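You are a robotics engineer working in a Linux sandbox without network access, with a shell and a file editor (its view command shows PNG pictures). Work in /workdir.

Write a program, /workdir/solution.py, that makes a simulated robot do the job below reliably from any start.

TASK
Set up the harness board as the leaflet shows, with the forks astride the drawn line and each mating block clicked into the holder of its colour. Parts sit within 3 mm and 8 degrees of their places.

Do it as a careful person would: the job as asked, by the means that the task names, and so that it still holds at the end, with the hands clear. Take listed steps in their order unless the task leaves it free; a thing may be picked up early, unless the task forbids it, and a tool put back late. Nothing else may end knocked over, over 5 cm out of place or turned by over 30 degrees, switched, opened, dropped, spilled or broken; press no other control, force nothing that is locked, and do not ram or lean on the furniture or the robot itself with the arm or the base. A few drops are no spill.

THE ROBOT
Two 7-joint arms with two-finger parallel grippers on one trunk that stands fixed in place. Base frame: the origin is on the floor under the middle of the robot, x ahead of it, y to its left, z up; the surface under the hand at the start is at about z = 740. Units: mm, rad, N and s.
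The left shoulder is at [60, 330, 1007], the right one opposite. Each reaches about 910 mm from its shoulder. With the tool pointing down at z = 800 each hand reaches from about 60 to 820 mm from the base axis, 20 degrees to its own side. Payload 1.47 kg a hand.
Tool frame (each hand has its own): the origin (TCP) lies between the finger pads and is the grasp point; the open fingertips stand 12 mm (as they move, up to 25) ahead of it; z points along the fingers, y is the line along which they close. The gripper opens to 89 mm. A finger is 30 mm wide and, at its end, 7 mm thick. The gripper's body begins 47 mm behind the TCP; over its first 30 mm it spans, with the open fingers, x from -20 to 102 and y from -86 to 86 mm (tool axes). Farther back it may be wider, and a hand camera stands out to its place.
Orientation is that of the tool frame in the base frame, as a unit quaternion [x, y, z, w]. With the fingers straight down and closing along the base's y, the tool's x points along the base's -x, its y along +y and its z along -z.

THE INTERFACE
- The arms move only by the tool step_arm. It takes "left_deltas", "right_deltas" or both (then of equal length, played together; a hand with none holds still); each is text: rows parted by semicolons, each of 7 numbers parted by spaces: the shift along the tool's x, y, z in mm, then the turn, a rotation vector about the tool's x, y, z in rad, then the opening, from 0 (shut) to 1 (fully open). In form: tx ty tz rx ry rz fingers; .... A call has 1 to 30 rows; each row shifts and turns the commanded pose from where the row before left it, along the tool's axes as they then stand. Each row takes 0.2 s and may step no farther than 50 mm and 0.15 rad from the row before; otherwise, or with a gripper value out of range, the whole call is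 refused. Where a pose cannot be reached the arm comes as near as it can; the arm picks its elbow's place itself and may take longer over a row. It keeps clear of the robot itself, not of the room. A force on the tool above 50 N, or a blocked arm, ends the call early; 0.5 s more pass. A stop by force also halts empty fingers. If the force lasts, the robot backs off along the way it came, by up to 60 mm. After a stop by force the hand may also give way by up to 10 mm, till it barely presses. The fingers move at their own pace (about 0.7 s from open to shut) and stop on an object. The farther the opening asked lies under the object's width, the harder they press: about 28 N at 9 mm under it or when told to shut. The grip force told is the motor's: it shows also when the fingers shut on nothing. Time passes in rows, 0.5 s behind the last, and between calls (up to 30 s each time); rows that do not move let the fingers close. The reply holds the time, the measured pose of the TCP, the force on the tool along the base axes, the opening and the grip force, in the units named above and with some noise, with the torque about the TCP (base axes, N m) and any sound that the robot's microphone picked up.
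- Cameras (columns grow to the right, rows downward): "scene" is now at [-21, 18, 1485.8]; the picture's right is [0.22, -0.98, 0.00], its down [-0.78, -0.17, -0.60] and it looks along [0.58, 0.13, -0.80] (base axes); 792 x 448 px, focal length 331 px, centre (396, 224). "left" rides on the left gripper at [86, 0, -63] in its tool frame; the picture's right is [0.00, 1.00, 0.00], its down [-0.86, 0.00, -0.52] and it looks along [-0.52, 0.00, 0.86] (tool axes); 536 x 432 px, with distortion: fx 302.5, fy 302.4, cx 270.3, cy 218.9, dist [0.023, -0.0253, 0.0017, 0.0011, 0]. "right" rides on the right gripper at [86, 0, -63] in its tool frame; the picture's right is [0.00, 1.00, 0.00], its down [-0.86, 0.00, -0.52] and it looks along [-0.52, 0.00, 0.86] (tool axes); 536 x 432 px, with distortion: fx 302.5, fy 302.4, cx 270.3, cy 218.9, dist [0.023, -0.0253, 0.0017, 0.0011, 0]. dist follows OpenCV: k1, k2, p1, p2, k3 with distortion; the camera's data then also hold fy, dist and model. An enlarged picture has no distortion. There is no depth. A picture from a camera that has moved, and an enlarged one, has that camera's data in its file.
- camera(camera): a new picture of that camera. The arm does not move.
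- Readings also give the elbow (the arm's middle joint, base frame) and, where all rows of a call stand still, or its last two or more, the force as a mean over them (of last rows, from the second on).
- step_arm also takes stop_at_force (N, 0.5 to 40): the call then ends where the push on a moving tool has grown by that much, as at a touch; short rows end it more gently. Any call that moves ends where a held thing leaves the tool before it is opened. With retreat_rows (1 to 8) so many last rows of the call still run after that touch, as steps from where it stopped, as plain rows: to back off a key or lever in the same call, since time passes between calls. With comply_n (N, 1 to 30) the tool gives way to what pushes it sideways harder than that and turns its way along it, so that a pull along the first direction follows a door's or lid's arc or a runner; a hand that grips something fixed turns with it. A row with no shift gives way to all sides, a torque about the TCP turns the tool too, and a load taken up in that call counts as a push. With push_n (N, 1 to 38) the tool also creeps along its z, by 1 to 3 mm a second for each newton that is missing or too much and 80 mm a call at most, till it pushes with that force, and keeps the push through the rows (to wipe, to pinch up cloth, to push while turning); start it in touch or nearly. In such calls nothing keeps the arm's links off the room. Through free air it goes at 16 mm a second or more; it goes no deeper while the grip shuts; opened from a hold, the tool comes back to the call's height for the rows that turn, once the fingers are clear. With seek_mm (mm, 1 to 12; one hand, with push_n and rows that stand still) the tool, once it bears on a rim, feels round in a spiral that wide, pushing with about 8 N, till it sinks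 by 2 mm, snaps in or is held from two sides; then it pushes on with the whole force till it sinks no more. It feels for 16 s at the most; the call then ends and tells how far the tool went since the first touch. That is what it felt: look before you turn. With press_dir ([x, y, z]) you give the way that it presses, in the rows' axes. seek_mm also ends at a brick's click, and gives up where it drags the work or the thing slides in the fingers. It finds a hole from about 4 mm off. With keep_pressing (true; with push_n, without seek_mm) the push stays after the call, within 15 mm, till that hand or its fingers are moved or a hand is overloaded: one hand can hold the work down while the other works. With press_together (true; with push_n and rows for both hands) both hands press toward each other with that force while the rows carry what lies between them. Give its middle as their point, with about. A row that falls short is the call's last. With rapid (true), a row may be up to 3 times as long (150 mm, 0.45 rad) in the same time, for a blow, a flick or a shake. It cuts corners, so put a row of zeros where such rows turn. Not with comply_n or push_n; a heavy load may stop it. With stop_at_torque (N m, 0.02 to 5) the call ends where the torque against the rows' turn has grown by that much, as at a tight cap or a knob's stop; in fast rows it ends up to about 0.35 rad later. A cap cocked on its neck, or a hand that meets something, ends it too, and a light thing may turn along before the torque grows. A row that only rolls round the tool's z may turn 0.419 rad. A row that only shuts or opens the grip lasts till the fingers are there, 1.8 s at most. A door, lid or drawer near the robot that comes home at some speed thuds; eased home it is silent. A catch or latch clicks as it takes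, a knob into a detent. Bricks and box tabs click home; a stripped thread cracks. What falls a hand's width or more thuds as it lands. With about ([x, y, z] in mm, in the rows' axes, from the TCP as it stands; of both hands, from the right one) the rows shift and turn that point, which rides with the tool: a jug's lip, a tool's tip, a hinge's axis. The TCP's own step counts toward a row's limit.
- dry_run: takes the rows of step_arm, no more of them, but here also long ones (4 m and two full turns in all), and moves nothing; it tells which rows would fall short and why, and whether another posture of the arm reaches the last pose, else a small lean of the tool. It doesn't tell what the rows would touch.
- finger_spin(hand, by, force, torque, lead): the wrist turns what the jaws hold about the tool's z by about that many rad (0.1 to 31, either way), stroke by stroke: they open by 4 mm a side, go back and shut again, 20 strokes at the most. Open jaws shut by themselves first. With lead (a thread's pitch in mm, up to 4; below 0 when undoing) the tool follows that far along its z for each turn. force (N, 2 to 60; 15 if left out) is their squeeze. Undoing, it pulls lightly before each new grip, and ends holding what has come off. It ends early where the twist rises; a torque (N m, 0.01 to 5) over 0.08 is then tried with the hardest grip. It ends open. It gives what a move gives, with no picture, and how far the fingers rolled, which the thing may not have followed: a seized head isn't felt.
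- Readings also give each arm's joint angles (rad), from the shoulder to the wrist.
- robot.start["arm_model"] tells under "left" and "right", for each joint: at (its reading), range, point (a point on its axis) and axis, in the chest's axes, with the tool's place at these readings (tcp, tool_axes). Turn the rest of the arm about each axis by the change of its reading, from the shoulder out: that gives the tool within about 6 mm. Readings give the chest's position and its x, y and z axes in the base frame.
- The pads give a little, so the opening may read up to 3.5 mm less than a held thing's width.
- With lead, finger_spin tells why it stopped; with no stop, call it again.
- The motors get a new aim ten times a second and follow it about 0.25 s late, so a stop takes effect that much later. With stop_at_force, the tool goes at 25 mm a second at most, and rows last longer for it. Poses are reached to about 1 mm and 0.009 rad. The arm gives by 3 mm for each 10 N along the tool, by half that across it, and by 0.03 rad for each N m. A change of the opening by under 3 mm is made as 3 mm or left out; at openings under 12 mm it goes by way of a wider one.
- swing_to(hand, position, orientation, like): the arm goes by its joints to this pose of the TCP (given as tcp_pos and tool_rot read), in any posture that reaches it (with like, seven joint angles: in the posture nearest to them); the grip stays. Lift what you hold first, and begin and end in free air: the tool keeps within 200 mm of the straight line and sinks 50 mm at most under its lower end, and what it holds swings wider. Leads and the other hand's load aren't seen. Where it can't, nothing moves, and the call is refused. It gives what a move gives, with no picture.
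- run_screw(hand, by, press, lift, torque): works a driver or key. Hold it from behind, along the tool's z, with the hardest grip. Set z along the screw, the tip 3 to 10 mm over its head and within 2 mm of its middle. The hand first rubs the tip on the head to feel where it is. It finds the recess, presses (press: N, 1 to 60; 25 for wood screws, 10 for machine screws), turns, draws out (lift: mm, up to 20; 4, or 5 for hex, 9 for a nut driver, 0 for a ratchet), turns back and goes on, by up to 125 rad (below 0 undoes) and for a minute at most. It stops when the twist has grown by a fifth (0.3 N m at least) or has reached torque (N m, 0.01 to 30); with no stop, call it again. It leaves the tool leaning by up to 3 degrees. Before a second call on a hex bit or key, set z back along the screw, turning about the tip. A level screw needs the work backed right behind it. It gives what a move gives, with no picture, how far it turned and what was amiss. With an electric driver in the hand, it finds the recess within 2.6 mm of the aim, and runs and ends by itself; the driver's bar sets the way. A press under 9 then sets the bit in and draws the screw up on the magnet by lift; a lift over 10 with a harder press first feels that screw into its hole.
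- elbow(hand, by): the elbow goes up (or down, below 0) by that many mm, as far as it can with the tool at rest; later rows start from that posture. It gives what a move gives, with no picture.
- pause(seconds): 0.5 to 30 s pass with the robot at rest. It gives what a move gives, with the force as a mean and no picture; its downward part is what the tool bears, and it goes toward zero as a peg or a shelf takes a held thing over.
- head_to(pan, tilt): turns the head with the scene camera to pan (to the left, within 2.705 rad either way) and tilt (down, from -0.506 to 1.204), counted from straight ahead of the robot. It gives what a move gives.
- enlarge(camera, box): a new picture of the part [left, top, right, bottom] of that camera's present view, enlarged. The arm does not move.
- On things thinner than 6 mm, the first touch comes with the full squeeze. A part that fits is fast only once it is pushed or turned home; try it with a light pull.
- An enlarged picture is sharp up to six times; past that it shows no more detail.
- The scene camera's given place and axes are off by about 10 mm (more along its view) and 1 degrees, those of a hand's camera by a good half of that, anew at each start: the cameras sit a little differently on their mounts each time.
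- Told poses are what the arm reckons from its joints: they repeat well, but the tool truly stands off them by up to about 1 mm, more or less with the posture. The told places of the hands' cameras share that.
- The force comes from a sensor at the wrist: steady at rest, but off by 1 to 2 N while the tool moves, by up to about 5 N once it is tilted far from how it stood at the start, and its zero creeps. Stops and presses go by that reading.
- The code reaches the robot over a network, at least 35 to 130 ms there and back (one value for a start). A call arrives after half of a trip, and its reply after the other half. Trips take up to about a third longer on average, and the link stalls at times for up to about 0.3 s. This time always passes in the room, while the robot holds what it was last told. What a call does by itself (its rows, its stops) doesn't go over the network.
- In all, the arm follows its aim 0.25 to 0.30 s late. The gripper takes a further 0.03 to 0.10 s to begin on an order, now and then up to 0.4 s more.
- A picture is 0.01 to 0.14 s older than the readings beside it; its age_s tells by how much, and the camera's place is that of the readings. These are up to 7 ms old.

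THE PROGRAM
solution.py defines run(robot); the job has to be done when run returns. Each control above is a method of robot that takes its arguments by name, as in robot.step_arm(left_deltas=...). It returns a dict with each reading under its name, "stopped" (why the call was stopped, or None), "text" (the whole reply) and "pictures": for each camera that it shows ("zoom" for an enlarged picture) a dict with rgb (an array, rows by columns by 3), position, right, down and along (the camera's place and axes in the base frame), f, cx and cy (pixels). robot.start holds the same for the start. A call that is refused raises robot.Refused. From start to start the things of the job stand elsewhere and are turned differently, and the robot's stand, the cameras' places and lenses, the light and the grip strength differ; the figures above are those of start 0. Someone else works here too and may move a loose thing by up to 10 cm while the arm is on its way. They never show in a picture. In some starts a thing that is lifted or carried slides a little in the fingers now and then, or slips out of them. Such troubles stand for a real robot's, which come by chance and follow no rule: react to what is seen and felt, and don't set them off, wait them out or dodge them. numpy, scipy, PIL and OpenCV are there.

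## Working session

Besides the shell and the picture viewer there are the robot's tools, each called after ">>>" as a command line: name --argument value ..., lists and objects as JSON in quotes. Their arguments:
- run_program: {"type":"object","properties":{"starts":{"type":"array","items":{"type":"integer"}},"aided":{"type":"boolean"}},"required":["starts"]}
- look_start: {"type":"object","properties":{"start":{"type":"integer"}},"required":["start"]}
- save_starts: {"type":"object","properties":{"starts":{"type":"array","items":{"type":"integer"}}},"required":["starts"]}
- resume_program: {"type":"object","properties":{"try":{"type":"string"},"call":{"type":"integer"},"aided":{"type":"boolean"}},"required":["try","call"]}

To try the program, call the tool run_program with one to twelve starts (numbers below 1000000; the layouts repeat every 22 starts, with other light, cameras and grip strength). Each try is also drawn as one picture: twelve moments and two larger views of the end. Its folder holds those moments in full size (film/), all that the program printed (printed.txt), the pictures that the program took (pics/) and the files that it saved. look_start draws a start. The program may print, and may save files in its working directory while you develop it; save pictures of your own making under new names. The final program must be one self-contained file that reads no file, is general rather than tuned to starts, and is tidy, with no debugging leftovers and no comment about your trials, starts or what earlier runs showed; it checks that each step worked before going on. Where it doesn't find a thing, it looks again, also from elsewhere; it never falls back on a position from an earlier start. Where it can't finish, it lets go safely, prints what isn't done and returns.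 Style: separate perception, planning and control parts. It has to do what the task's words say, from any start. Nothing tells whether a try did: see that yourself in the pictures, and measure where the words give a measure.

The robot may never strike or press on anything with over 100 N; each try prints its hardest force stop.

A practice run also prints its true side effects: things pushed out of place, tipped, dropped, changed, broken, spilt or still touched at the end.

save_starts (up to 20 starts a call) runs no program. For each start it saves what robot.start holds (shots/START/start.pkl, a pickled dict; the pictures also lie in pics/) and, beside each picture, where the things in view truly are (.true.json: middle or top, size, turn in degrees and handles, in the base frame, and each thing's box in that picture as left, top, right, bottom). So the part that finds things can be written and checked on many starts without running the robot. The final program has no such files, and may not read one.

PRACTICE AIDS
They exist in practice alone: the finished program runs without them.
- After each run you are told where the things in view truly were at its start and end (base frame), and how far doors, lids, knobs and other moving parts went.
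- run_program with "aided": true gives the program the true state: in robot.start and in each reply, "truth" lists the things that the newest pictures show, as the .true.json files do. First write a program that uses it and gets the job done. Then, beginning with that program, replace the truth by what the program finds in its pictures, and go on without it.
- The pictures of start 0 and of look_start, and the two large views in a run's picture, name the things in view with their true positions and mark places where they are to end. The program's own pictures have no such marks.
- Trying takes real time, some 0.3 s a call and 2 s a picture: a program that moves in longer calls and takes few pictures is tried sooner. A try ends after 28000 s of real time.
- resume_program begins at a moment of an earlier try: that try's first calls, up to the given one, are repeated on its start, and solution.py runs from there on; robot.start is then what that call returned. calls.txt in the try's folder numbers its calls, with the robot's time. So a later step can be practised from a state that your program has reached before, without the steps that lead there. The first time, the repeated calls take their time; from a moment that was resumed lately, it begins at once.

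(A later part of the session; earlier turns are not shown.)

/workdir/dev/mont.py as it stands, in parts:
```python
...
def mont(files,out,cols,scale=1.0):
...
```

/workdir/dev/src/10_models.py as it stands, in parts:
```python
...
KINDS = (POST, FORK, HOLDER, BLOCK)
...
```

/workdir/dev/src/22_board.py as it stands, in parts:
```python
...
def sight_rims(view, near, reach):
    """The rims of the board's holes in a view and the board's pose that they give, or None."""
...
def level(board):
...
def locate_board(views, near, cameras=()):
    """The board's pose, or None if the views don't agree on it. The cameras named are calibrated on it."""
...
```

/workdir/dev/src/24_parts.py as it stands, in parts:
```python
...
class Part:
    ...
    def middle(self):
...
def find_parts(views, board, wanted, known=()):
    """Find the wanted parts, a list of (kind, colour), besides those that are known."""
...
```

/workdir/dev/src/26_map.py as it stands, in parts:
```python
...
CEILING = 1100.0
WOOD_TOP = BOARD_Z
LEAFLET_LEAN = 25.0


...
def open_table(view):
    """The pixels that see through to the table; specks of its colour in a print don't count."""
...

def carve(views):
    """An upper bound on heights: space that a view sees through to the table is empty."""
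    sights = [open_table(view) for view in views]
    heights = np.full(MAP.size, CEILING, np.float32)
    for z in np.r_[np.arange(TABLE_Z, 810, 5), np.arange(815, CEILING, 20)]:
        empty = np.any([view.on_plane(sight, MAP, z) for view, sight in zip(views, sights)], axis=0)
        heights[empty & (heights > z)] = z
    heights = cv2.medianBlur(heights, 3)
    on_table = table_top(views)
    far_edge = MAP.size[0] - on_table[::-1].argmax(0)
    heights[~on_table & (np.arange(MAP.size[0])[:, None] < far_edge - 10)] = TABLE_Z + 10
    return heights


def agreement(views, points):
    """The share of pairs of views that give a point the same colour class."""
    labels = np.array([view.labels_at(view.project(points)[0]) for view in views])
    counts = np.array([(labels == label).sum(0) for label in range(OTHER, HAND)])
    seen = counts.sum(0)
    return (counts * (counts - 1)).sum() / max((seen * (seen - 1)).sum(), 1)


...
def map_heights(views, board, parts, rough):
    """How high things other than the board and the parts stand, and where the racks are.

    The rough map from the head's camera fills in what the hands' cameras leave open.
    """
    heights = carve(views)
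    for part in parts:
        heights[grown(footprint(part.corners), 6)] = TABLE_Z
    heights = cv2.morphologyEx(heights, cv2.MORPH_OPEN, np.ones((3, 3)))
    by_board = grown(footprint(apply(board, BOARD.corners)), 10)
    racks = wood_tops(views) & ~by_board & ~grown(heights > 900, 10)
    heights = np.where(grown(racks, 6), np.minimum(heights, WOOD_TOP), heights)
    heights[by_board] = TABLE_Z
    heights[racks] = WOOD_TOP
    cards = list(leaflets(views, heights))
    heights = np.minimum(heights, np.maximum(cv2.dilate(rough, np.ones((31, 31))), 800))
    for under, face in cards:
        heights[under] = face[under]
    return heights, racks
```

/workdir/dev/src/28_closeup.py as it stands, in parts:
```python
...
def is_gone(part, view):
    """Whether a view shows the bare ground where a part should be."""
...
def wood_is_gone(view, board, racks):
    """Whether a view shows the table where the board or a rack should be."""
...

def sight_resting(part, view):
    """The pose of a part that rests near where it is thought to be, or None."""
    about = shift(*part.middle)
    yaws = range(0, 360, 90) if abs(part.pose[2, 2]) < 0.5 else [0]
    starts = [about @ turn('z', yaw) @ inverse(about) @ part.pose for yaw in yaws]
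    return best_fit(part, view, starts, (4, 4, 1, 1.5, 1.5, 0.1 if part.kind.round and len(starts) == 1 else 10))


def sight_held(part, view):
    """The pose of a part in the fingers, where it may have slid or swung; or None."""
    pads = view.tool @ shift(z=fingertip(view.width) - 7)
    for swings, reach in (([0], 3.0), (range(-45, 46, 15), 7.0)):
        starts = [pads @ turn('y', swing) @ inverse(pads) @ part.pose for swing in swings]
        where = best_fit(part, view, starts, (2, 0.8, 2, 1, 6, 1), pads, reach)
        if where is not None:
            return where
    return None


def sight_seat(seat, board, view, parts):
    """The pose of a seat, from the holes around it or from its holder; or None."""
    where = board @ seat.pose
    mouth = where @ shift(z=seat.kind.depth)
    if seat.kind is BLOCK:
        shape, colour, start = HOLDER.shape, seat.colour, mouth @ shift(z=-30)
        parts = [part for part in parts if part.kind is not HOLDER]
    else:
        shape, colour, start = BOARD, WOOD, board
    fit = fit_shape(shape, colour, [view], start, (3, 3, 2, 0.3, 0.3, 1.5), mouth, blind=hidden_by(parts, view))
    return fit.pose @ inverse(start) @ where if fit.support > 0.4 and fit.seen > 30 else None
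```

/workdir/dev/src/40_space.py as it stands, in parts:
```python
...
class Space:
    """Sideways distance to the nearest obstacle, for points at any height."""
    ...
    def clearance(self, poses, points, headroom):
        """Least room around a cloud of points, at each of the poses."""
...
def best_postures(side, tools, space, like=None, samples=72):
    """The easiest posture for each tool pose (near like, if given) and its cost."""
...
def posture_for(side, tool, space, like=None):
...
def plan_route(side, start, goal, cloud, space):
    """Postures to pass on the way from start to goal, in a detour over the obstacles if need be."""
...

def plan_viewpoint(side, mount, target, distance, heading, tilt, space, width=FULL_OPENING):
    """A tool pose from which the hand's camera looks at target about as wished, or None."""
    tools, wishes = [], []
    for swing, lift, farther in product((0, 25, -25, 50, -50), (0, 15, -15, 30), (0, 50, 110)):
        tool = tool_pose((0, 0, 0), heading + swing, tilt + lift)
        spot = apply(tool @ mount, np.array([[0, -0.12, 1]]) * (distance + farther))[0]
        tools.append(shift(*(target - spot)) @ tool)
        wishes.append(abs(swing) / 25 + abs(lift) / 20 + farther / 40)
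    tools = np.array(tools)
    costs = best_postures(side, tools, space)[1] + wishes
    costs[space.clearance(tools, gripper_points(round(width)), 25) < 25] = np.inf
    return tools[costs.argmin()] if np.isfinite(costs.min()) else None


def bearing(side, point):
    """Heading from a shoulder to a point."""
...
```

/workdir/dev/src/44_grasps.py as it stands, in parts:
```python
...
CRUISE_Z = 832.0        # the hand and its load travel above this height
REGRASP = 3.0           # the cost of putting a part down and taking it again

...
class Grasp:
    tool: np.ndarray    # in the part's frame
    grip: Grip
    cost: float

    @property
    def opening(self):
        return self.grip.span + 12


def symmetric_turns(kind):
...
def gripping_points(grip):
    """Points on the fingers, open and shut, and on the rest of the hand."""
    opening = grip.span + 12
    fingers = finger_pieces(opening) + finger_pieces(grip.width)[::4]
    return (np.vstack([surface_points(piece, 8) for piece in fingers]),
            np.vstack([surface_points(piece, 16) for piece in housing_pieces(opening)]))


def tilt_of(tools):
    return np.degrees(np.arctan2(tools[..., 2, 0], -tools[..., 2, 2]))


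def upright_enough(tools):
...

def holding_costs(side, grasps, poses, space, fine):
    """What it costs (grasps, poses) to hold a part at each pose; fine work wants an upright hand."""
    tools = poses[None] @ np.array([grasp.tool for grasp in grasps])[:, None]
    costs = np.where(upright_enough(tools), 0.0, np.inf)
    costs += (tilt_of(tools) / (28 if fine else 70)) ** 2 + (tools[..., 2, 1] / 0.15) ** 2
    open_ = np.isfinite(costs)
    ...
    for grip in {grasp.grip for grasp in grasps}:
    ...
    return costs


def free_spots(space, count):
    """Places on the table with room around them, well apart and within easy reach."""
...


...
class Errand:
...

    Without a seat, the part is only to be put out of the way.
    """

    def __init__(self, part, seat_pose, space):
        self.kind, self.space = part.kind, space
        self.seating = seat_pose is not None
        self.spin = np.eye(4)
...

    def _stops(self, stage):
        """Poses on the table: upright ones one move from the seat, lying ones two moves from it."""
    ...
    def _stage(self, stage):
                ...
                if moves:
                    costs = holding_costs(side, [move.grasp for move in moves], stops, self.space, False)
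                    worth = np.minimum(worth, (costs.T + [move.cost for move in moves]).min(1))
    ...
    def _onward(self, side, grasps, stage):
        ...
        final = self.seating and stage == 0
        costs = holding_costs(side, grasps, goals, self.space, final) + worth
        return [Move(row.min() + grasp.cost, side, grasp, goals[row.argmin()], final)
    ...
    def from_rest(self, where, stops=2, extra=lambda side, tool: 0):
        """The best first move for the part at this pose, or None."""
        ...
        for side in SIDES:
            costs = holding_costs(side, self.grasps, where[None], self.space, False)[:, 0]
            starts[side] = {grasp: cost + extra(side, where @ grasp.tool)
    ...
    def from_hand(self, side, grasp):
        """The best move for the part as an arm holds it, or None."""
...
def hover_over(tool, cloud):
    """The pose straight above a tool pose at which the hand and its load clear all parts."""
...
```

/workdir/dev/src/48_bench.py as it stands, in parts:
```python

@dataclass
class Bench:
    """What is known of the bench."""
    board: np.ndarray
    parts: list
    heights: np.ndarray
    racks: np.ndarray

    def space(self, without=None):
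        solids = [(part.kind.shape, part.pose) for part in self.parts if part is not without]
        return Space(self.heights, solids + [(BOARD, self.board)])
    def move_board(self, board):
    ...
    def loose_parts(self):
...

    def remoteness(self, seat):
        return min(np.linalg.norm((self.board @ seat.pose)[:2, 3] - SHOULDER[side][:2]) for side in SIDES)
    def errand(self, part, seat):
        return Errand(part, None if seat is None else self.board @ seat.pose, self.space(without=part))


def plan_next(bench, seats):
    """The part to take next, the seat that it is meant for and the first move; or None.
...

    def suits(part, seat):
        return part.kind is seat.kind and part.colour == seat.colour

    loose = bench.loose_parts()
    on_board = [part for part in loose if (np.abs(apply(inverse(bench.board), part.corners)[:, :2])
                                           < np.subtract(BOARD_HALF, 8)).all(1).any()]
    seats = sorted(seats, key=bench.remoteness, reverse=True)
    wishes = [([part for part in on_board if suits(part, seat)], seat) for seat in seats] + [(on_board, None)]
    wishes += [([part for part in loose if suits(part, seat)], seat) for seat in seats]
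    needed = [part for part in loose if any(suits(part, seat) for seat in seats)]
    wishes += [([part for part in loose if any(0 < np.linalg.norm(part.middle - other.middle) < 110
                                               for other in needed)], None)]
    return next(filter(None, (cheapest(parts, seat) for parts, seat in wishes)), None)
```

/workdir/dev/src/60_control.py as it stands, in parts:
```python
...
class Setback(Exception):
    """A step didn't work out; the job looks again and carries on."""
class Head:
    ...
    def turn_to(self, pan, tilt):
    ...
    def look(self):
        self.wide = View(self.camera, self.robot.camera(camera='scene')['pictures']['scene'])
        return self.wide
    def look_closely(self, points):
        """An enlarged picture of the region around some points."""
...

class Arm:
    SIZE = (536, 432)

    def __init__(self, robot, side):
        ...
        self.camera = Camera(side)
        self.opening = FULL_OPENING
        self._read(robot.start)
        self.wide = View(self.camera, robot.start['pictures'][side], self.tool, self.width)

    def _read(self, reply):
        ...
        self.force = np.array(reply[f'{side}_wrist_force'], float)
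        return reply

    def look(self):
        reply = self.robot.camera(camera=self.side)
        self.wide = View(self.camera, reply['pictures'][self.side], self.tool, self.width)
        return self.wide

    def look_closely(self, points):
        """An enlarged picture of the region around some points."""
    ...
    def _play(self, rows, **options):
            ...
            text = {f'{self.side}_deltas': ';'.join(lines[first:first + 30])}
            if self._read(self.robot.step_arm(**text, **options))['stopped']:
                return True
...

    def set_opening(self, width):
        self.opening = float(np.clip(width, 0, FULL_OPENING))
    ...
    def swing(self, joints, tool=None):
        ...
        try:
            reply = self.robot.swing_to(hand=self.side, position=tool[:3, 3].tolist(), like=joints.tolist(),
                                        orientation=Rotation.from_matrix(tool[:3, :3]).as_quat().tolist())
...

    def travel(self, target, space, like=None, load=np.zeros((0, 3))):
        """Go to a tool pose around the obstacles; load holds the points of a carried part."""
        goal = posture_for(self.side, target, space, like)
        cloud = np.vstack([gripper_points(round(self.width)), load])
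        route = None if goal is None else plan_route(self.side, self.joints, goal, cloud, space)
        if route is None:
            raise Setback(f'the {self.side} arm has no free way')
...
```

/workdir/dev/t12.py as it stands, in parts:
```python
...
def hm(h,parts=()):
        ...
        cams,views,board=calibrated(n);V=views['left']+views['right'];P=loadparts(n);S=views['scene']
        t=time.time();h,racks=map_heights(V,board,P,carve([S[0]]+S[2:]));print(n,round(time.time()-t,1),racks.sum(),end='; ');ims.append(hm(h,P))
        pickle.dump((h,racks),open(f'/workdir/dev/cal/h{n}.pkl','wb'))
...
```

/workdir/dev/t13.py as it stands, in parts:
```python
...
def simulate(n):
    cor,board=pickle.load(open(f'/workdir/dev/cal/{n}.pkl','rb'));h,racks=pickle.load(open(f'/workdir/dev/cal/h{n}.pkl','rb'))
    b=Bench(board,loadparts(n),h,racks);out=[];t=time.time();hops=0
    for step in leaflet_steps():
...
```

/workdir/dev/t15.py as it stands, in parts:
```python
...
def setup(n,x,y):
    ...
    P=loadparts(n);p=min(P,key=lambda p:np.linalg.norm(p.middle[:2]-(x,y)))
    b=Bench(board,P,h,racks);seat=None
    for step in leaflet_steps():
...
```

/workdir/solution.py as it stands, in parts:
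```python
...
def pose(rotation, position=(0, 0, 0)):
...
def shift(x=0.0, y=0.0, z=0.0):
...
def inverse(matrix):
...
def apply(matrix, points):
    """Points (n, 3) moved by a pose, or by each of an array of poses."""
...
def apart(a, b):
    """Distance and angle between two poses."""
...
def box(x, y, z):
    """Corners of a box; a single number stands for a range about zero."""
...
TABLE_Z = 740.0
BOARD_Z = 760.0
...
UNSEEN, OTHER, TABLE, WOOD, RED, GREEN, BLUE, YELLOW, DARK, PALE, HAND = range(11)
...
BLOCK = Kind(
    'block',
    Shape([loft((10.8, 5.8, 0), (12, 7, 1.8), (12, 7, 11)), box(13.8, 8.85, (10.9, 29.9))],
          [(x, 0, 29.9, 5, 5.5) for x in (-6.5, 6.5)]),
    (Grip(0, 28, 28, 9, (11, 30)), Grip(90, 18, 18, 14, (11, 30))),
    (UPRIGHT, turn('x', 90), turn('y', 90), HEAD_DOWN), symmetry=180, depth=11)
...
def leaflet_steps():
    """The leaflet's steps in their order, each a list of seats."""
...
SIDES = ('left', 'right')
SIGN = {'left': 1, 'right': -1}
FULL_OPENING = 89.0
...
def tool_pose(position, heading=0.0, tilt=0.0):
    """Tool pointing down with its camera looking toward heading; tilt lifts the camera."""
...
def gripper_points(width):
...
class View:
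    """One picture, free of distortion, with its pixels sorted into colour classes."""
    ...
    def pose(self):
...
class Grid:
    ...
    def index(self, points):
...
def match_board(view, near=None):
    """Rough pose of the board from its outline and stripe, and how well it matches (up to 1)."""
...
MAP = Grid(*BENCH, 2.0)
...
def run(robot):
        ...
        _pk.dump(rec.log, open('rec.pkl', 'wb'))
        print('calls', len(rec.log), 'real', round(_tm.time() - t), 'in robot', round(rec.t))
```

```bash
cd /workdir && python - <<'E'
def sub(fn,a,b,cnt=1):
    s=open(fn).read(); assert a in s,(fn,a); open(fn,'w').write(s.replace(a,b,cnt))
m='dev/src/26_map.py'
sub(m,'''def carve(views):
    """An upper bound on heights: space that a view sees through to the table is empty."""
    sights = [open_table(view) for view in views]
''','''def open_wood(view):
    """The pixels of the board and the racks: wood with table around it, unlike that in a print."""
    wood = np.isin(view.labels, (WOOD, RED)).astype(np.uint8)
    count, regions = cv2.connectedComponents(cv2.morphologyEx(wood, cv2.MORPH_CLOSE, np.ones((5, 5))))
    ring = (cv2.dilate(regions.astype(np.float32), np.ones((7, 7))).astype(int) * (regions == 0)).ravel()
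    on_table = np.bincount(ring, open_table(view).ravel(), count) > 0.3 * np.bincount(ring, minlength=count)
    return (on_table[regions] & (regions > 0)).astype(np.uint8)


def carve(views, sights):
    """An upper bound on heights: space that a view sees through, at the pixels of its sight, is empty."""
''')
sub(m,'''def agreement(views, points):''','''def rough_heights(views):
    """Heights to stay above before the small things on the bench are known."""
    return np.maximum(carve(views, [open_table(view) | open_wood(view) for view in views]), TALLEST_PART)


def agreement(views, points):''')
sub(m,"heights = carve(views)\n","heights = carve(views, [open_table(view) for view in views])\n")
sub(m,"np.maximum(cv2.dilate(rough, np.ones((31, 31))), 800)","cv2.dilate(rough, np.ones((31, 31)))")
sub(m,"WOOD_TOP = BOARD_Z\n","WOOD_TOP = BOARD_Z\nTALLEST_PART = 810.0\n")
sub('dev/t12.py','carve([S[0]]+S[2:])','rough_heights([S[0]]+S[2:])')

g='dev/src/44_grasps.py'
sub(g,'''    @property
    def opening(self):
        return self.grip.span + 12
''','''    @property
    def opening(self):
        """The least opening at which the fingers pass the part."""
        return self.grip.span + FINGER_PLAY
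''')
sub(g,"REGRASP = 3.0 ","FINGER_PLAY = 7.0       # least gap that the open fingers leave around a part\nREGRASP = 3.0 ")
sub(g,"    opening = grip.span + 12\n","    opening = grip.span + FINGER_PLAY\n")
s=open(g).read()
i=s.index('def holding_costs');j=s.index('def free_spots')
s=s[:i]+s[j:]
s=s.replace('''    def __init__(self, part, seat_pose, space):
        self.kind, self.space = part.kind, space
''','''    def __init__(self, part, seat_pose, space, mishaps):
        self.kind, self.space, self.mishaps = part.kind, space, mishaps
''')
s=s.replace('''    Without a seat, the part is only to be put out of the way.
''','''    Without a seat, the part is only to be put out of the way. Mishaps are the tool poses
    at which something has gone wrong before.
''')
s=s.replace('''    def _stops(self, stage):''','''    def _holding(self, side, grasps, poses, fine=False):
        """What it costs (grasps, poses) to hold the part at each pose; fine work wants an upright hand."""
        tools = poses[None] @ np.array([grasp.tool for grasp in grasps])[:, None]
        costs = np.where(upright_enough(tools), 0.0, np.inf)
        costs += (tilt_of(tools) / (28 if fine else 70)) ** 2 + (tools[..., 2, 1] / 0.15) ** 2
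        for mishap in self.mishaps:
            costs += 2.5 * (np.abs(tools - mishap) < (0.15, 0.15, 0.15, 15)).all((-1, -2))
        open_ = np.isfinite(costs)
        costs[open_] += 0.5 * best_postures(side, tools[open_], self.space, samples=48)[1]
        for grip in {grasp.grip for grasp in grasps}:
            open_ = np.isfinite(costs) & np.array([grasp.grip is grip for grasp in grasps])[:, None]
            room = room_for_hand(grip, tools[open_], self.space)
            costs[open_] += np.where(room >= 2, 12 / np.maximum(room, 2) ** 1.3, np.inf)
        return costs

    def _stops(self, stage):''')
s=s.replace("holding_costs(side, [move.grasp for move in moves], stops, self.space, False)","self._holding(side, [move.grasp for move in moves], stops)")
s=s.replace("holding_costs(side, grasps, goals, self.space, final)","self._holding(side, grasps, goals, final)")
s=s.replace("holding_costs(side, self.grasps, where[None], self.space, False)","self._holding(side, self.grasps, where[None])")
s=s.replace('''def tilt_of(tools):''','''def room_for_hand(grip, tools, space):
    fingers, housing = gripping_points(grip)
    return np.minimum(space.clearance(tools, fingers, 1.5), space.clearance(tools, housing, 4) - 2)


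def tilt_of(tools):''')
open(g,'w').write(s)
b='dev/src/48_bench.py'
sub(b,"    racks: np.ndarray\n","    racks: np.ndarray\n    mishaps: list\n")
sub(b,"self.space(without=part))","self.space(without=part), self.mishaps)")
sub('dev/t13.py','h,racks);out','h,racks,[]);out')
sub('dev/t15.py','h,racks);seat','h,racks,[]);seat')

c='dev/src/60_control.py'
sub(c,'''class Arm:
    SIZE''','''@dataclass
class Hold:
    """A part in the fingers, and the seat that it is meant for."""
    part: Part
    grasp: Grasp
    seat: Seat


class Arm:
    SIZE''')
sub(c,'''        self.opening = FULL_OPENING
        self._read''','''        self.opening = FULL_OPENING
        self.hold = None
        self._read''')
sub(c,'''        return reply

    def look(self):
        reply = self.robot.camera(camera=self.side)
        self.wide = View(self.camera, reply['pictures'][self.side], self.tool, self.width)
''','''        if self.hold is not None:
            self.hold.part.pose = self.tool @ inverse(self.hold.grasp.tool)
        return reply

    @property
    def load(self):
        """The pieces of the part held, in the tool frame."""
        if self.hold is None:
            return []
        return [apply(inverse(self.hold.grasp.tool), piece) for piece in self.hold.part.kind.shape.pieces]

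    @property
    def cloud(self):
        """Points on the hand and its load, in the tool frame."""
        return np.vstack([gripper_points(round(self.width)), *self.load])

    def look(self):
        reply = self.robot.camera(camera=self.side)
        self.wide = View(self.camera, reply['pictures'][self.side], self.tool, self.width, self.load)
''')
sub(c,'''    def travel(self, target, space, like=None, load=np.zeros((0, 3))):
        """Go to a tool pose around the obstacles; load holds the points of a carried part."""
        goal = posture_for(self.side, target, space, like)
        cloud = np.vstack([gripper_points(round(self.width)), load])
        route = None if goal is None else plan_route(self.side, self.joints, goal, cloud, space)
''','''    def travel(self, target, space, like=None):
        """Go to a tool pose around the obstacles."""
        goal = posture_for(self.side, target, space, like)
        route = None if goal is None else plan_route(self.side, self.joints, goal, self.cloud, space)
''')
open(c,'a').write('''
    def hover(self, tool, space):
        """Go to the pose above a tool pose, in a posture from which the arm can reach down to it."""
        self.travel(hover_over(tool, self.cloud), space, posture_for(self.side, tool, space))

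    def approach(self, target):
        """Go in a straight line through what should be free air."""
        if self.move(target, 5, stop_at_force=6):
            raise Setback(f'the {self.side} hand met something')

    def feel_down(self, target, force):
        """Go gently to a pose, or till the push reaches force; returns how far above it the tool ends."""
        self.move(target, 1, stop_at_force=force)
        return self.tool[2, 3] - target[2, 3]

    def rise(self):
        """Go straight up till the hand and its load clear all parts."""
        height = CRUISE_Z - apply(self.tool, self.cloud)[:, 2].min()
        if height > 2 and self.move(shift(z=height) @ self.tool, 15):
            raise Setback(f'the {self.side} hand was stopped as it rose')

    def grips(self, grip):
        """Whether the fingers stand as far apart as the faces of a grip."""
        return grip.width - 4 < self.width < grip.span + 3

    def let_go(self):
        grasp, self.hold = self.hold.grasp, None
        self.set_opening(grasp.opening)
''')
E
cat > dev/src/70_job.py <<'E'


# ======================================================================
# The job
# ======================================================================

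PARKED = {side: tool_pose((230, 520 * SIGN[side], 1080)) for side in SIDES}
MOST_SETBACKS = 14


def board_stations(side, board):
    """What the hand's camera is to look at, as (target, distance, heading, tilt)."""
    ahead = bearing(side, board[:3, 3])
    return [(board[:3, 3], distance, ahead + SIGN[side] * heading, tilt)
            for distance, heading, tilt in ((260, 70, 10), (300, 0, -5), (260, -70, 10), (280, -130, 25))]


def survey_stations(side, board, round_):
    """Stations that cover an arm's half of the bench; they differ from round to round."""
    random = np.random.default_rng(round_)
    stations = []
    for x, y, heading, tilt in ((450, 430, -45, 0), (600, 430, -90, 15), (750, 150, -45, 0),
                                (330, 0, 90, 0), (600, 300, 135, 0), (750, 300, 135, 15)):
        x, y, heading = (x, y, heading) + min(round_, 1) * random.uniform(-1, 1, 3) * (50, 50, 30)
        stations.append((np.array([x, y * SIGN[side], TABLE_Z]), 400, heading * SIGN[side], tilt))
    return stations[:3] + board_stations(side, board) + stations[3:]


class Job:
    def __init__(self, robot):
        self.head = Head(robot)
        self.arms = {side: Arm(robot, side) for side in SIDES}
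        self.bench = None
        self.rounds = 0
        self.mishaps = []

    # ---- Looking over the bench

    @property
    def busy_arm(self):
        return next((arm for arm in self.arms.values() if arm.hold is not None), None)

    def space(self):
        if self.bench is None:
            return Space(np.full(MAP.size, 900, np.float32))
        return self.bench.space(without=self.busy_arm and self.busy_arm.hold.part)

    def park(self, *sides):
        for side in sides:
            if apart(self.arms[side].tool, PARKED[side])[0] > 10:
                self.arms[side].travel(PARKED[side], self.space())

    def overview(self):
        """The board's rough pose and rough heights, from the head."""
        for pan in (0.0, 0.3, -0.3):
            self.head.turn_to(pan, 0.92)
            wide = self.head.look()
            board, share = match_board(wide)
            if share > 0.35:
                halves = [self.head.look_closely(box((250, 950), y, (740, 800))) for y in ((-620, 20), (-20, 620))]
                return board, rough_heights([wide] + halves)
        raise Setback('the board is not in sight')

    def tour(self, arm, stations, space):
        """The views from those of the stations that the arm can get to."""
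        views = []
        for station in stations:
            tool = plan_viewpoint(arm.side, arm.camera.mount, *station, space, arm.cloud)
            if tool is not None and arm.route_to(tool, space) is not None:
                arm.travel(tool, space)
                views.append(arm.look())
        arm.travel(PARKED[arm.side], space)
        return views

    def survey(self):
        """Find the board, the parts and what else stands on the bench."""
        self.park(*SIDES)
        near, rough = self.overview()
        space, round_ = Space(rough), self.rounds
        self.rounds += 1
        views = [view for side, arm in self.arms.items()
                 for view in self.tour(arm, survey_stations(side, near, round_), space)]
        board = locate_board(views, near, [arm.camera for arm in self.arms.values() if self.bench is None])
        if board is None:
            raise Setback('the views of the board disagree')
        seated = self.bench.still_seated(board, views) if self.bench else []
        held = [arm.hold.part for arm in self.arms.values() if arm.hold is not None]
        loose = find_parts(views, board, parts_besides(seated + held), seated)
        self.bench = Bench(board, seated + held + loose, *map_heights(views, board, seated + loose, rough), self.mishaps)
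        self.bench.adopt_those_in_place(loose)

    def look_for_changes(self, arm):
        """Take a picture and make sure that what it shows is still where it was."""
        view, bench = arm.look(), self.bench
        gone = [part for part in bench.parts if not (arm.hold and part is arm.hold.part) and is_gone(part, view)]
        if gone or wood_is_gone(view, bench.board, bench.racks):
            raise Setback('something on the bench has moved')

    # ---- Taking a part

    def take(self, part, seat, move):
        for _ in range(4):
            arm = self.arms[move.side]
            self.park(*set(SIDES) - {move.side})
            arm.set_opening(move.grasp.opening + 7)
            arm.hover(part.pose @ move.grasp.tool, self.space())
            self.look_for_changes(arm)
            where = sight_resting(part, arm.look_closely(part.middle + box(*[part.kind.shape.radius] * 3)))
            if where is None:
                raise Setback(f'a {part.kind.name} is not where it was')
            planned, part.pose = part.pose @ move.grasp.tool, where
            move = self.bench.errand(part, seat).from_rest(where, extra=lambda side, tool: 3 * (
                side != arm.side or not is_near(tool, planned)))
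            if move is None:
                raise Setback(f'a {part.kind.name} cannot be taken as it lies')
            if move.side == arm.side and is_near(where @ move.grasp.tool, planned):
                return self.grasp(arm, Hold(part, move.grasp, seat))
        raise Setback(f'no grasp suits a {part.kind.name}')

    def grasp(self, arm, hold):
        part, grip = hold.part, hold.grasp.grip
        tool = part.pose @ hold.grasp.tool
        room = room_for_hand(grip, tool[None], self.bench.space(without=part))[0]
        arm.set_opening(hold.grasp.opening + min(7, room - 2))
        arm.approach(hover_over(tool, arm.cloud))
        arm.approach(shift(z=6) @ tool)
        arm.approach(tool)
        arm.set_opening(grip.width - 12)
        arm.hold = hold
        if not arm.grips(grip):
            arm.let_go()
            raise Setback(f'the fingers missed a {part.kind.name}')
        arm.rise()
        self.sight_load(arm, arm.look_closely(part.middle + box(*[part.kind.shape.radius] * 3)))

    def sight_load(self, arm, view):
        """Measure how the part sits in the fingers."""
        hold = arm.hold
        where = sight_held(hold.part, view) if arm.grips(hold.grasp.grip) else None
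        if where is None:
            raise Setback(f'a {hold.part.kind.name} has slipped')
        hold.part.pose = where
        hold.grasp = Grasp(inverse(where) @ arm.tool, hold.grasp.grip, hold.grasp.cost)

    # ---- Putting it down or in

    def put(self, arm):
        hold = arm.hold
        move = self.bench.errand(hold.part, hold.seat).from_hand(arm.side, hold.grasp)
        if move is None:
            raise Setback(f'there is no way on with a {hold.part.kind.name}')
        arm.hover(move.goal @ hold.grasp.tool, self.space())
        self.look_for_changes(arm)
        if move.final:
            self.insert(arm, move.goal)
        else:
            self.set_down(arm, move.goal)
        arm.let_go()
        arm.rise()

    def set_down(self, arm, goal):
        part = arm.hold.part
        arm.approach(shift(z=12) @ goal @ arm.hold.grasp.tool)
        self.sight_load(arm, arm.look_closely(part.middle + box(*[part.kind.shape.radius] * 3)))
        tool = goal @ arm.hold.grasp.tool
        arm.approach(shift(z=5) @ tool)
        arm.feel_down(shift(z=-4) @ tool, 3)
        part.pose = goal

    def insert(self, arm, goal):
        hold, bench = arm.hold, self.bench
        part, seat = hold.part, hold.seat
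        depth = part.kind.depth
        spun = inverse(bench.board @ seat.pose) @ goal
        sighting = sight_rims(arm.wide, bench.board, 7)
        if sighting is None:
            raise Setback('the board is not where it was')
        bench.move_board(level(sighting[1]))
        goal = bench.board @ seat.pose @ spun
        for attempt in range(4):
            arm.approach(shift(z=depth + 7) @ goal @ hold.grasp.tool)
            view = arm.look_closely(apply(goal, box(45, 45, (depth, depth + 45))))
            self.sight_load(arm, view)
            where = sight_seat(seat, bench.board, view, bench.parts)
            if where is None:
                raise Setback(f'the place of the {seat.name} is not in sight')
            goal = min((where @ turned for turned in symmetric_turns(part.kind)), key=lambda g: apart(g, part.pose)[1])
            tool = goal @ hold.grasp.tool
            arm.approach(shift(z=depth + 4) @ tool)
            short = arm.feel_down(shift(z=-3) @ tool, 5) - 3
            if part.kind is BLOCK and short < depth - 3:
                short = arm.feel_down(shift(z=-20) @ tool, 30) - 20
            if short < 2:
                part.seat = seat
                return
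        raise Setback(f'the {seat.name} does not go in')

    # ---- The whole

    def assemble(self):
        for step in leaflet_steps():
            while seats := self.bench.open_seats(step):
                if self.busy_arm is None:
                    plan = plan_next(self.bench, seats)
                    if plan is None:
                        raise Setback(f'no {step[0].kind.name} can be taken')
                    self.take(*plan)
                self.put(self.busy_arm)
                self.bench.move_board(self.bench.board)

    def back_off(self):
        for arm in self.arms.values():
            if arm.hold is not None and not arm.grips(arm.hold.grasp.grip):
                arm.let_go()
            self.mishaps.append(arm.tool)
            arm.rise()


def run(robot):
    job = Job(robot)
    for _ in range(4):
        try:
            job.back_off()
            job.survey()
            job.assemble()
            job.park(*SIDES)
            return
        except Setback as setback:
            print(f'Setback: {setback}.')
E
python - <<'E'
def sub(fn,a,b,cnt=1):
    s=open(fn).read(); assert a in s,(fn,a); open(fn,'w').write(s.replace(a,b,cnt))
sp='/workdir/dev/src/40_space.py'
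sub(sp,"space, width=FULL_OPENING):","space, cloud):")
sub(sp,"gripper_points(round(width)), 25)","cloud, 25)")
c='/workdir/dev/src/60_control.py'
sub(c,'''    def travel(self, target, space, like=None):
        """Go to a tool pose around the obstacles."""
        goal = posture_for(self.side, target, space, like)
        route = None if goal is None else plan_route(self.side, self.joints, goal, self.cloud, space)
''','''    def route_to(self, target, space, like=None):
        goal = posture_for(self.side, target, space, like)
        return None if goal is None else plan_route(self.side, self.joints, goal, self.cloud, space)

    def travel(self, target, space, like=None):
        """Go to a tool pose around the obstacles."""
        route = self.route_to(target, space, like)
''')
open('/workdir/dev/src/44_grasps.py','a').write('''

def is_near(tool, other):
    """Whether a short straight move leads from one tool pose to the other."""
    distance, angle = apart(tool, other)
    return distance < 20 and angle < 20
''')
b='/workdir/dev/src/48_bench.py'
sub(b,'''    def remoteness(self, seat):''','''    def open_seats(self, seats):
        return [seat for seat in seats if all(part.seat is not seat for part in self.parts)]

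    def still_seated(self, board, views):
        """The seated parts that the views still show, on the board as it now lies."""
        self.move_board(board)
        return [part for part in self.parts if part.seat is not None
                and sum(is_gone(part, view) for view in views) < 2]

    def adopt_those_in_place(self, parts):
        """Count as seated the parts that stand in their holes already."""
        for part, seat in product(parts, sum(leaflet_steps()[:3], [])):
            offsets = [apart(part.pose @ turned, self.board @ seat.pose) for turned in symmetric_turns(seat.kind)]
            if suits(part, seat) and self.open_seats([seat]) and any(
                    distance < 4 and (angle < 15 or seat.kind.round) for distance, angle in offsets):
                part.seat = seat
        self.move_board(self.board)

    def remoteness(self, seat):''')
sub(b,'''    def suits(part, seat):
        return part.kind is seat.kind and part.colour == seat.colour

''','')
sub(b,'''@dataclass
class Bench:''','''def suits(part, seat):
    return part.kind is seat.kind and part.colour == seat.colour


def parts_besides(parts):
    """The (kind, colour) of each part that the leaflet needs besides these."""
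    needed = [(seat.kind, seat.colour) for step in leaflet_steps() for seat in step]
    for part in parts:
        needed.remove((part.kind, part.colour))
    return needed


@dataclass
class Bench:''')
E
cat > dev/rec.py <<'E'


# ---------------- development wrapper (not part of the final program) ----------------
import pickle as _pk, time as _tm, traceback as _tb
np.set_printoptions(precision=1, suppress=True, linewidth=170)
def _vec(T): return np.r_[T[:3, 3], Rotation.from_matrix(T[:3, :3]).as_rotvec(degrees=True)]
class _Rec:
    def __init__(s, robot):
        s._r = robot; s.start = robot.start; s.Refused = robot.Refused; s.log = [('start', {}, s._strip(robot.start))]; s.t = 0; s.ev = []; s.txt = []
    def _strip(s, r):
        r = dict(r)
        if r.get('pictures'):
            r['pictures'] = {k: {**v, 'rgb': cv2.imencode('.png', np.ascontiguousarray(v['rgb']), [cv2.IMWRITE_PNG_COMPRESSION, 1])[1].tobytes()} for k, v in r['pictures'].items()}
        return r
    def __getattr__(s, name):
        def call(**kw):
            t = _tm.time()
            try: r = getattr(s._r, name)(**kw)
            except s.Refused as e:
                s.log.append((name, kw, str(e))); s.say('REFUSED', e); raise
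            s.t += _tm.time() - t
            s.log.append((name, kw, s._strip(r if name in ('camera', 'enlarge') else {**r, 'pictures': None})))
            if name in ('camera', 'enlarge'): s.lastpic = len(s.log) - 1
            extra = [l for l in r['text'].split('\n') if l and not l.startswith(('left', 'right', 'chest', 'head', 'clock'))]
            if name in ('step_arm', 'swing_to') and (r['stopped'] or any('sound' in l for l in extra)): s.say('   reply', r['stopped'], [l for l in extra if 'sound' in l])
            return r
        return call
    def say(s, *a): s.txt.append(f'[{len(s.log) - 1}] ' + ' '.join(str(x) for x in a))
def _pp(p): return (KINDS.index(p.kind), p.colour, p.pose.copy())
def _hook(owner, name, after):
    f = getattr(owner, name) if owner else globals()[name]
    def g(*a, **k):
        r = f(*a, **k); after(r, *a, **k); return r
    setattr(owner, name, g) if owner else globals().__setitem__(name, g)
def _vw(v): return (REC.lastpic, v.camera.name, v.camera.mount, v.camera.correction, v.camera.table_colour, v.tool, v.width)
def _sighted(tag):
    def after(r, part, view):
        REC.ev.append((tag, _vw(view), _pp(part), r))
        REC.say('  ', tag, part.kind.name, None if r is None else (apply(r, part.kind.shape.middle[None])[0], _vec(inverse(part.pose) @ r)))
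    return after
def _seat(r, seat, board, view, parts):
    REC.ev.append(('seat', _vw(view), seat.name, board, [_pp(p) for p in parts], r)); REC.say('   seat', seat.name, None if r is None else _vec(inverse(board @ seat.pose) @ r))
def _plan(r, bench, seats):
    if r is None: return REC.say('PLAN none')
    p, s, m = r
    REC.say('PLAN', p.kind.name, p.middle, s and s.name, m.side, 'w', m.grasp.grip.width, 'tilt %.0f>%.0f' % (tilt_of(p.pose @ m.grasp.tool), tilt_of(m.goal @ m.grasp.tool)), 'final' if m.final else m.goal[:3, 3], 'cost %.1f' % m.cost)
def _surveyed(r, job):
    b = job.bench; REC.ev.append(('bench', len(REC.log), b.board, [(*_pp(p), p.seat and p.seat.name) for p in b.parts], b.heights.astype(np.float16), b.racks, {s: a.camera.correction for s, a in job.arms.items()}))
    REC.say('SURVEY', _vec(b.board), len(b.parts), 'parts,', len(b.loose_parts()), 'loose')
    if len(b.parts) < 15: print('survey: only', len(b.parts))
_hook(None, 'sight_resting', _sighted('rest')); _hook(None, 'sight_held', _sighted('held')); _hook(None, 'sight_seat', _seat); _hook(None, 'plan_next', _plan)
_hook(Job, 'survey', _surveyed)
_hook(Arm, 'feel_down', lambda r, arm, target, force: REC.say('   feel', force, 'left %.1f' % r, 'xy', arm.tool[:2, 3] - target[:2, 3], 'F', arm.force))
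_hook(Arm, 'set_opening', lambda r, arm, w: w < arm.width - 3 and REC.say('   grip %.1f' % arm.width))
_hook(Setback, '__init__', lambda r, e, msg: REC.say('SETBACK', msg))
_run = run
def run(robot):
    rec = _Rec(robot); t = _tm.time()
    globals()['REC'] = rec
    try: _run(rec)
    except Exception: print(_tb.format_exc()[-1500:])
    finally:
        _pk.dump(rec.log, open('rec.pkl', 'wb')); _pk.dump(rec.ev, open('ev.pkl', 'wb')); open('log.txt', 'w').write('\n'.join(rec.txt) + '\n')
        print('calls', len(rec.log), 'real', round(_tm.time() - t), 'in robot', round(rec.t))
E
dev/build.sh dev/rec.py && python -c "import solution" && python -m pyflakes solution.py 2>/dev/null | head; df -h /workdir | tail -1; du -sh runs
```

```text
/dev/vda        252G  2.1G   80G   3% /
632M	runs
```

```bash
cd /workdir && export OMP_NUM_THREADS=1 OPENBLAS_NUM_THREADS=1 && cat > dev/t16.py <<'E'
from t12 import *
ims=[]
for n in range(22,44):
    cams,views=survey(n);S=views['scene'];near,share=match_board(S[0])
    h=rough_heights([S[0]]+S[2:]);sp=Space(h);ims.append(hm(h));o=''
    for s in SIDES:
        o+=' '+''.join('-' if plan_viewpoint(s,cams[s].mount,*st,sp,gripper_points(89)) is None else '+' for st in survey_stations(s,near,0))
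    print(n,round(share,2),o)
mont(ims[:12],'/workdir/dev/a.png',4,0.45)
E
python dev/t16.py
```

```text
22 0.86  ++++++++++ ++++++++++
23 0.87  ++++++++++ ++++++++++
24 0.79  ++++++++++ ++++++++++
25 0.83  ++++++++++ ++++++++++
26 0.87  ++++++++++ ++++++++++
27 0.79  ++++++++++ ++++++++++
28 0.76  ++++++++++ ++++++++++
29 0.86  ++++++++++ ++++++++++
30 0.86  ++++++++++ ++++++++++
31 0.77  ++++++++++ ++++++++++
32 0.78  ++++++++++ ++++++++++
33 0.81  ++++++++++ ++++++++++
34 0.79  ++++++++++ ++++++++++
35 0.86  ++++++++++ ++++++++++
36 0.79  ++++++++++ ++++++++++
37 0.82  ++++++++++ ++++++++++
38 0.8  ++++++++++ ++++++++++
39 0.77  ++++++++++ ++++++++++
40 0.82  ++++++++++ ++++++++++
41 0.75  ++++++++++ ++++++++++
42 0.82  ++++++++++ ++++++++++
43 0.77  ++++++++++ ++++++++++
```

>>> run_program --starts '[0,4]' --aided true

```text
start 0: the program ran to its end; ended at 456 s after 313 calls; force stops 0; side effects: none; picture: runs/016_start0/film.png
truly, at the start (base frame, mm): harness board middle [524.0, 71.0, 750.0], turned 169.0 degrees; wire fork middle [714.0, 413.0, 771.0], turned 70.0 degrees; wire fork middle [461.0, 428.0, 771.0], turned 162.0 degrees; wire fork middle [636.0, 433.0, 771.0], turned 2.0 degrees; wire fork middle [332.0, 281.0, 771.0], turned 0.0 degrees; wire fork middle [771.0, 409.0, 771.0], turned 12.0 degrees; corner post middle [441.0, 281.0, 770.0], turned -82.0 degrees; corner post middle [890.0, 388.0, 770.0], turned 47.0 degrees; corner post middle [746.0, 234.0, 770.0], turned -166.0 degrees; corner post middle [508.0, 266.0, 770.0], turned -112.0 degrees; green holder middle [458.0, -100.0, 755.0], turned 141.0 degrees; red holder middle [846.0, -183.0, 755.0], turned -164.0 degrees; blue holder middle [782.0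, -173.0, 755.0], turned 98.0 degrees; green mating block middle [626.0, -302.0, 749.0], turned -32.0 degrees; red mating block middle [557.0, -250.0, 749.0], turned 56.0 degrees; blue mating block middle [738.0, -289.0, 749.0], turned -126.0 degrees
truly, at the end (base frame, mm): harness board middle [524.0, 71.0, 750.0], turned 169.0 degrees; wire fork middle [731.0, 386.0, 748.0], turned 95.0 degrees; wire fork middle [461.0, 428.0, 771.0], turned 162.0 degrees; wire fork middle [730.0, 502.0, 749.0], turned -61.0 degrees; wire fork middle [332.0, 281.0, 771.0], turned 0.0 degrees; wire fork middle [814.0, 422.0, 767.0], turned -159.0 degrees; corner post middle [548.0, -16.0, 776.0], turned -11.0 degrees; corner post middle [641.0, 390.0, 753.0], turned -84.0 degrees; corner post middle [563.0, 63.0, 776.0], turned 76.0 degrees; corner post middle [626.0, -31.0, 776.0], turned 168.0 degrees; green holder middle [458.0, -100.0, 755.0], turned 141.0 degrees; red holder middle [846.0, -183.0, 755.0], turned -164.0 degrees; blue holder middle [782.0, -173.0, 755.0], turned 98.0 degrees; green mating block middle [626.0, -302.0, 749.0], turned -32.0 degrees; red mating block middle [557.0, -250.0, 749.0], turned 56.0 degrees; blue mating block middle [738.0, -289.0, 749.0], turned -126.0 degrees
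Setback: the post at column 4, row 2 does not go in.
Setback: the left hand met something.
Setback: the post at column 4, row 2 does not go in.
Setback: the left arm was stopped on its way.
calls 314 real 386 in robot 346

start 4: the program ran to its end; ended at 509 s after 320 calls; force stops 0; side effects: corner post is still touched; picture: runs/016_start4/film.png
truly, at the start (base frame, mm): harness board middle [488.0, 66.0, 750.0], turned -1.0 degrees; wire fork middle [557.0, 205.0, 771.0], turned -131.0 degrees; wire fork middle [376.0, 248.0, 771.0], turned -87.0 degrees; wire fork middle [688.0, 378.0, 771.0], turned -178.0 degrees; wire fork middle [720.0, 209.0, 771.0], turned 10.0 degrees; wire fork middle [729.0, 324.0, 771.0], turned -177.0 degrees; corner post middle [508.0, 387.0, 770.0], turned -64.0 degrees; corner post middle [814.0, 314.0, 770.0], turned -164.0 degrees; corner post middle [636.0, 365.0, 770.0], turned -48.0 degrees; corner post middle [439.0, 264.0, 770.0], turned 46.0 degrees; green holder middle [434.0, -223.0, 755.0], turned -95.0 degrees; red holder middle [457.0, -91.0, 755.0], turned 123.0 degrees; blue holder middle [556.0, -315.0, 755.0], turned 110.0 degrees; green mating block middle [704.0, -315.0, 749.0], turned -119.0 degrees; red mating block middle [711.0, -84.0, 749.0], turned -134.0 degrees; blue mating block middle [641.0, -280.0, 749.0], turned -177.0 degrees
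truly, at the end (base frame, mm): harness board middle [488.0, 66.0, 750.0], turned -1.0 degrees; wire fork middle [557.0, 205.0, 771.0], turned -131.0 degrees; wire fork middle [376.0, 248.0, 771.0], turned -87.0 degrees; wire fork middle [688.0, 378.0, 771.0], turned -178.0 degrees; wire fork middle [720.0, 209.0, 771.0], turned 10.0 degrees; wire fork middle [729.0, 324.0, 771.0], turned -177.0 degrees; corner post middle [528.0, 65.0, 776.0], turned -94.0 degrees; corner post middle [370.0, 150.0, 863.0], turned -1.0 degrees; corner post middle [451.0, 147.0, 776.0], turned 0.0 degrees; corner post middle [449.0, 67.0, 776.0], turned 89.0 degrees; green holder middle [434.0, -223.0, 755.0], turned -95.0 degrees; red holder middle [457.0, -91.0, 755.0], turned 123.0 degrees; blue holder middle [556.0, -315.0, 755.0], turned 110.0 degrees; green mating block middle [704.0, -315.0, 749.0], turned -119.0 degrees; red mating block middle [711.0, -84.0, 749.0], turned -134.0 degrees; blue mating block middle [641.0, -280.0, 749.0], turned -177.0 degrees
Setback: the board is not where it was.
Setback: the board is not where it was.
Setback: the board is not where it was.
Setback: the board is not where it was.
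calls 321 real 426 in robot 376
```

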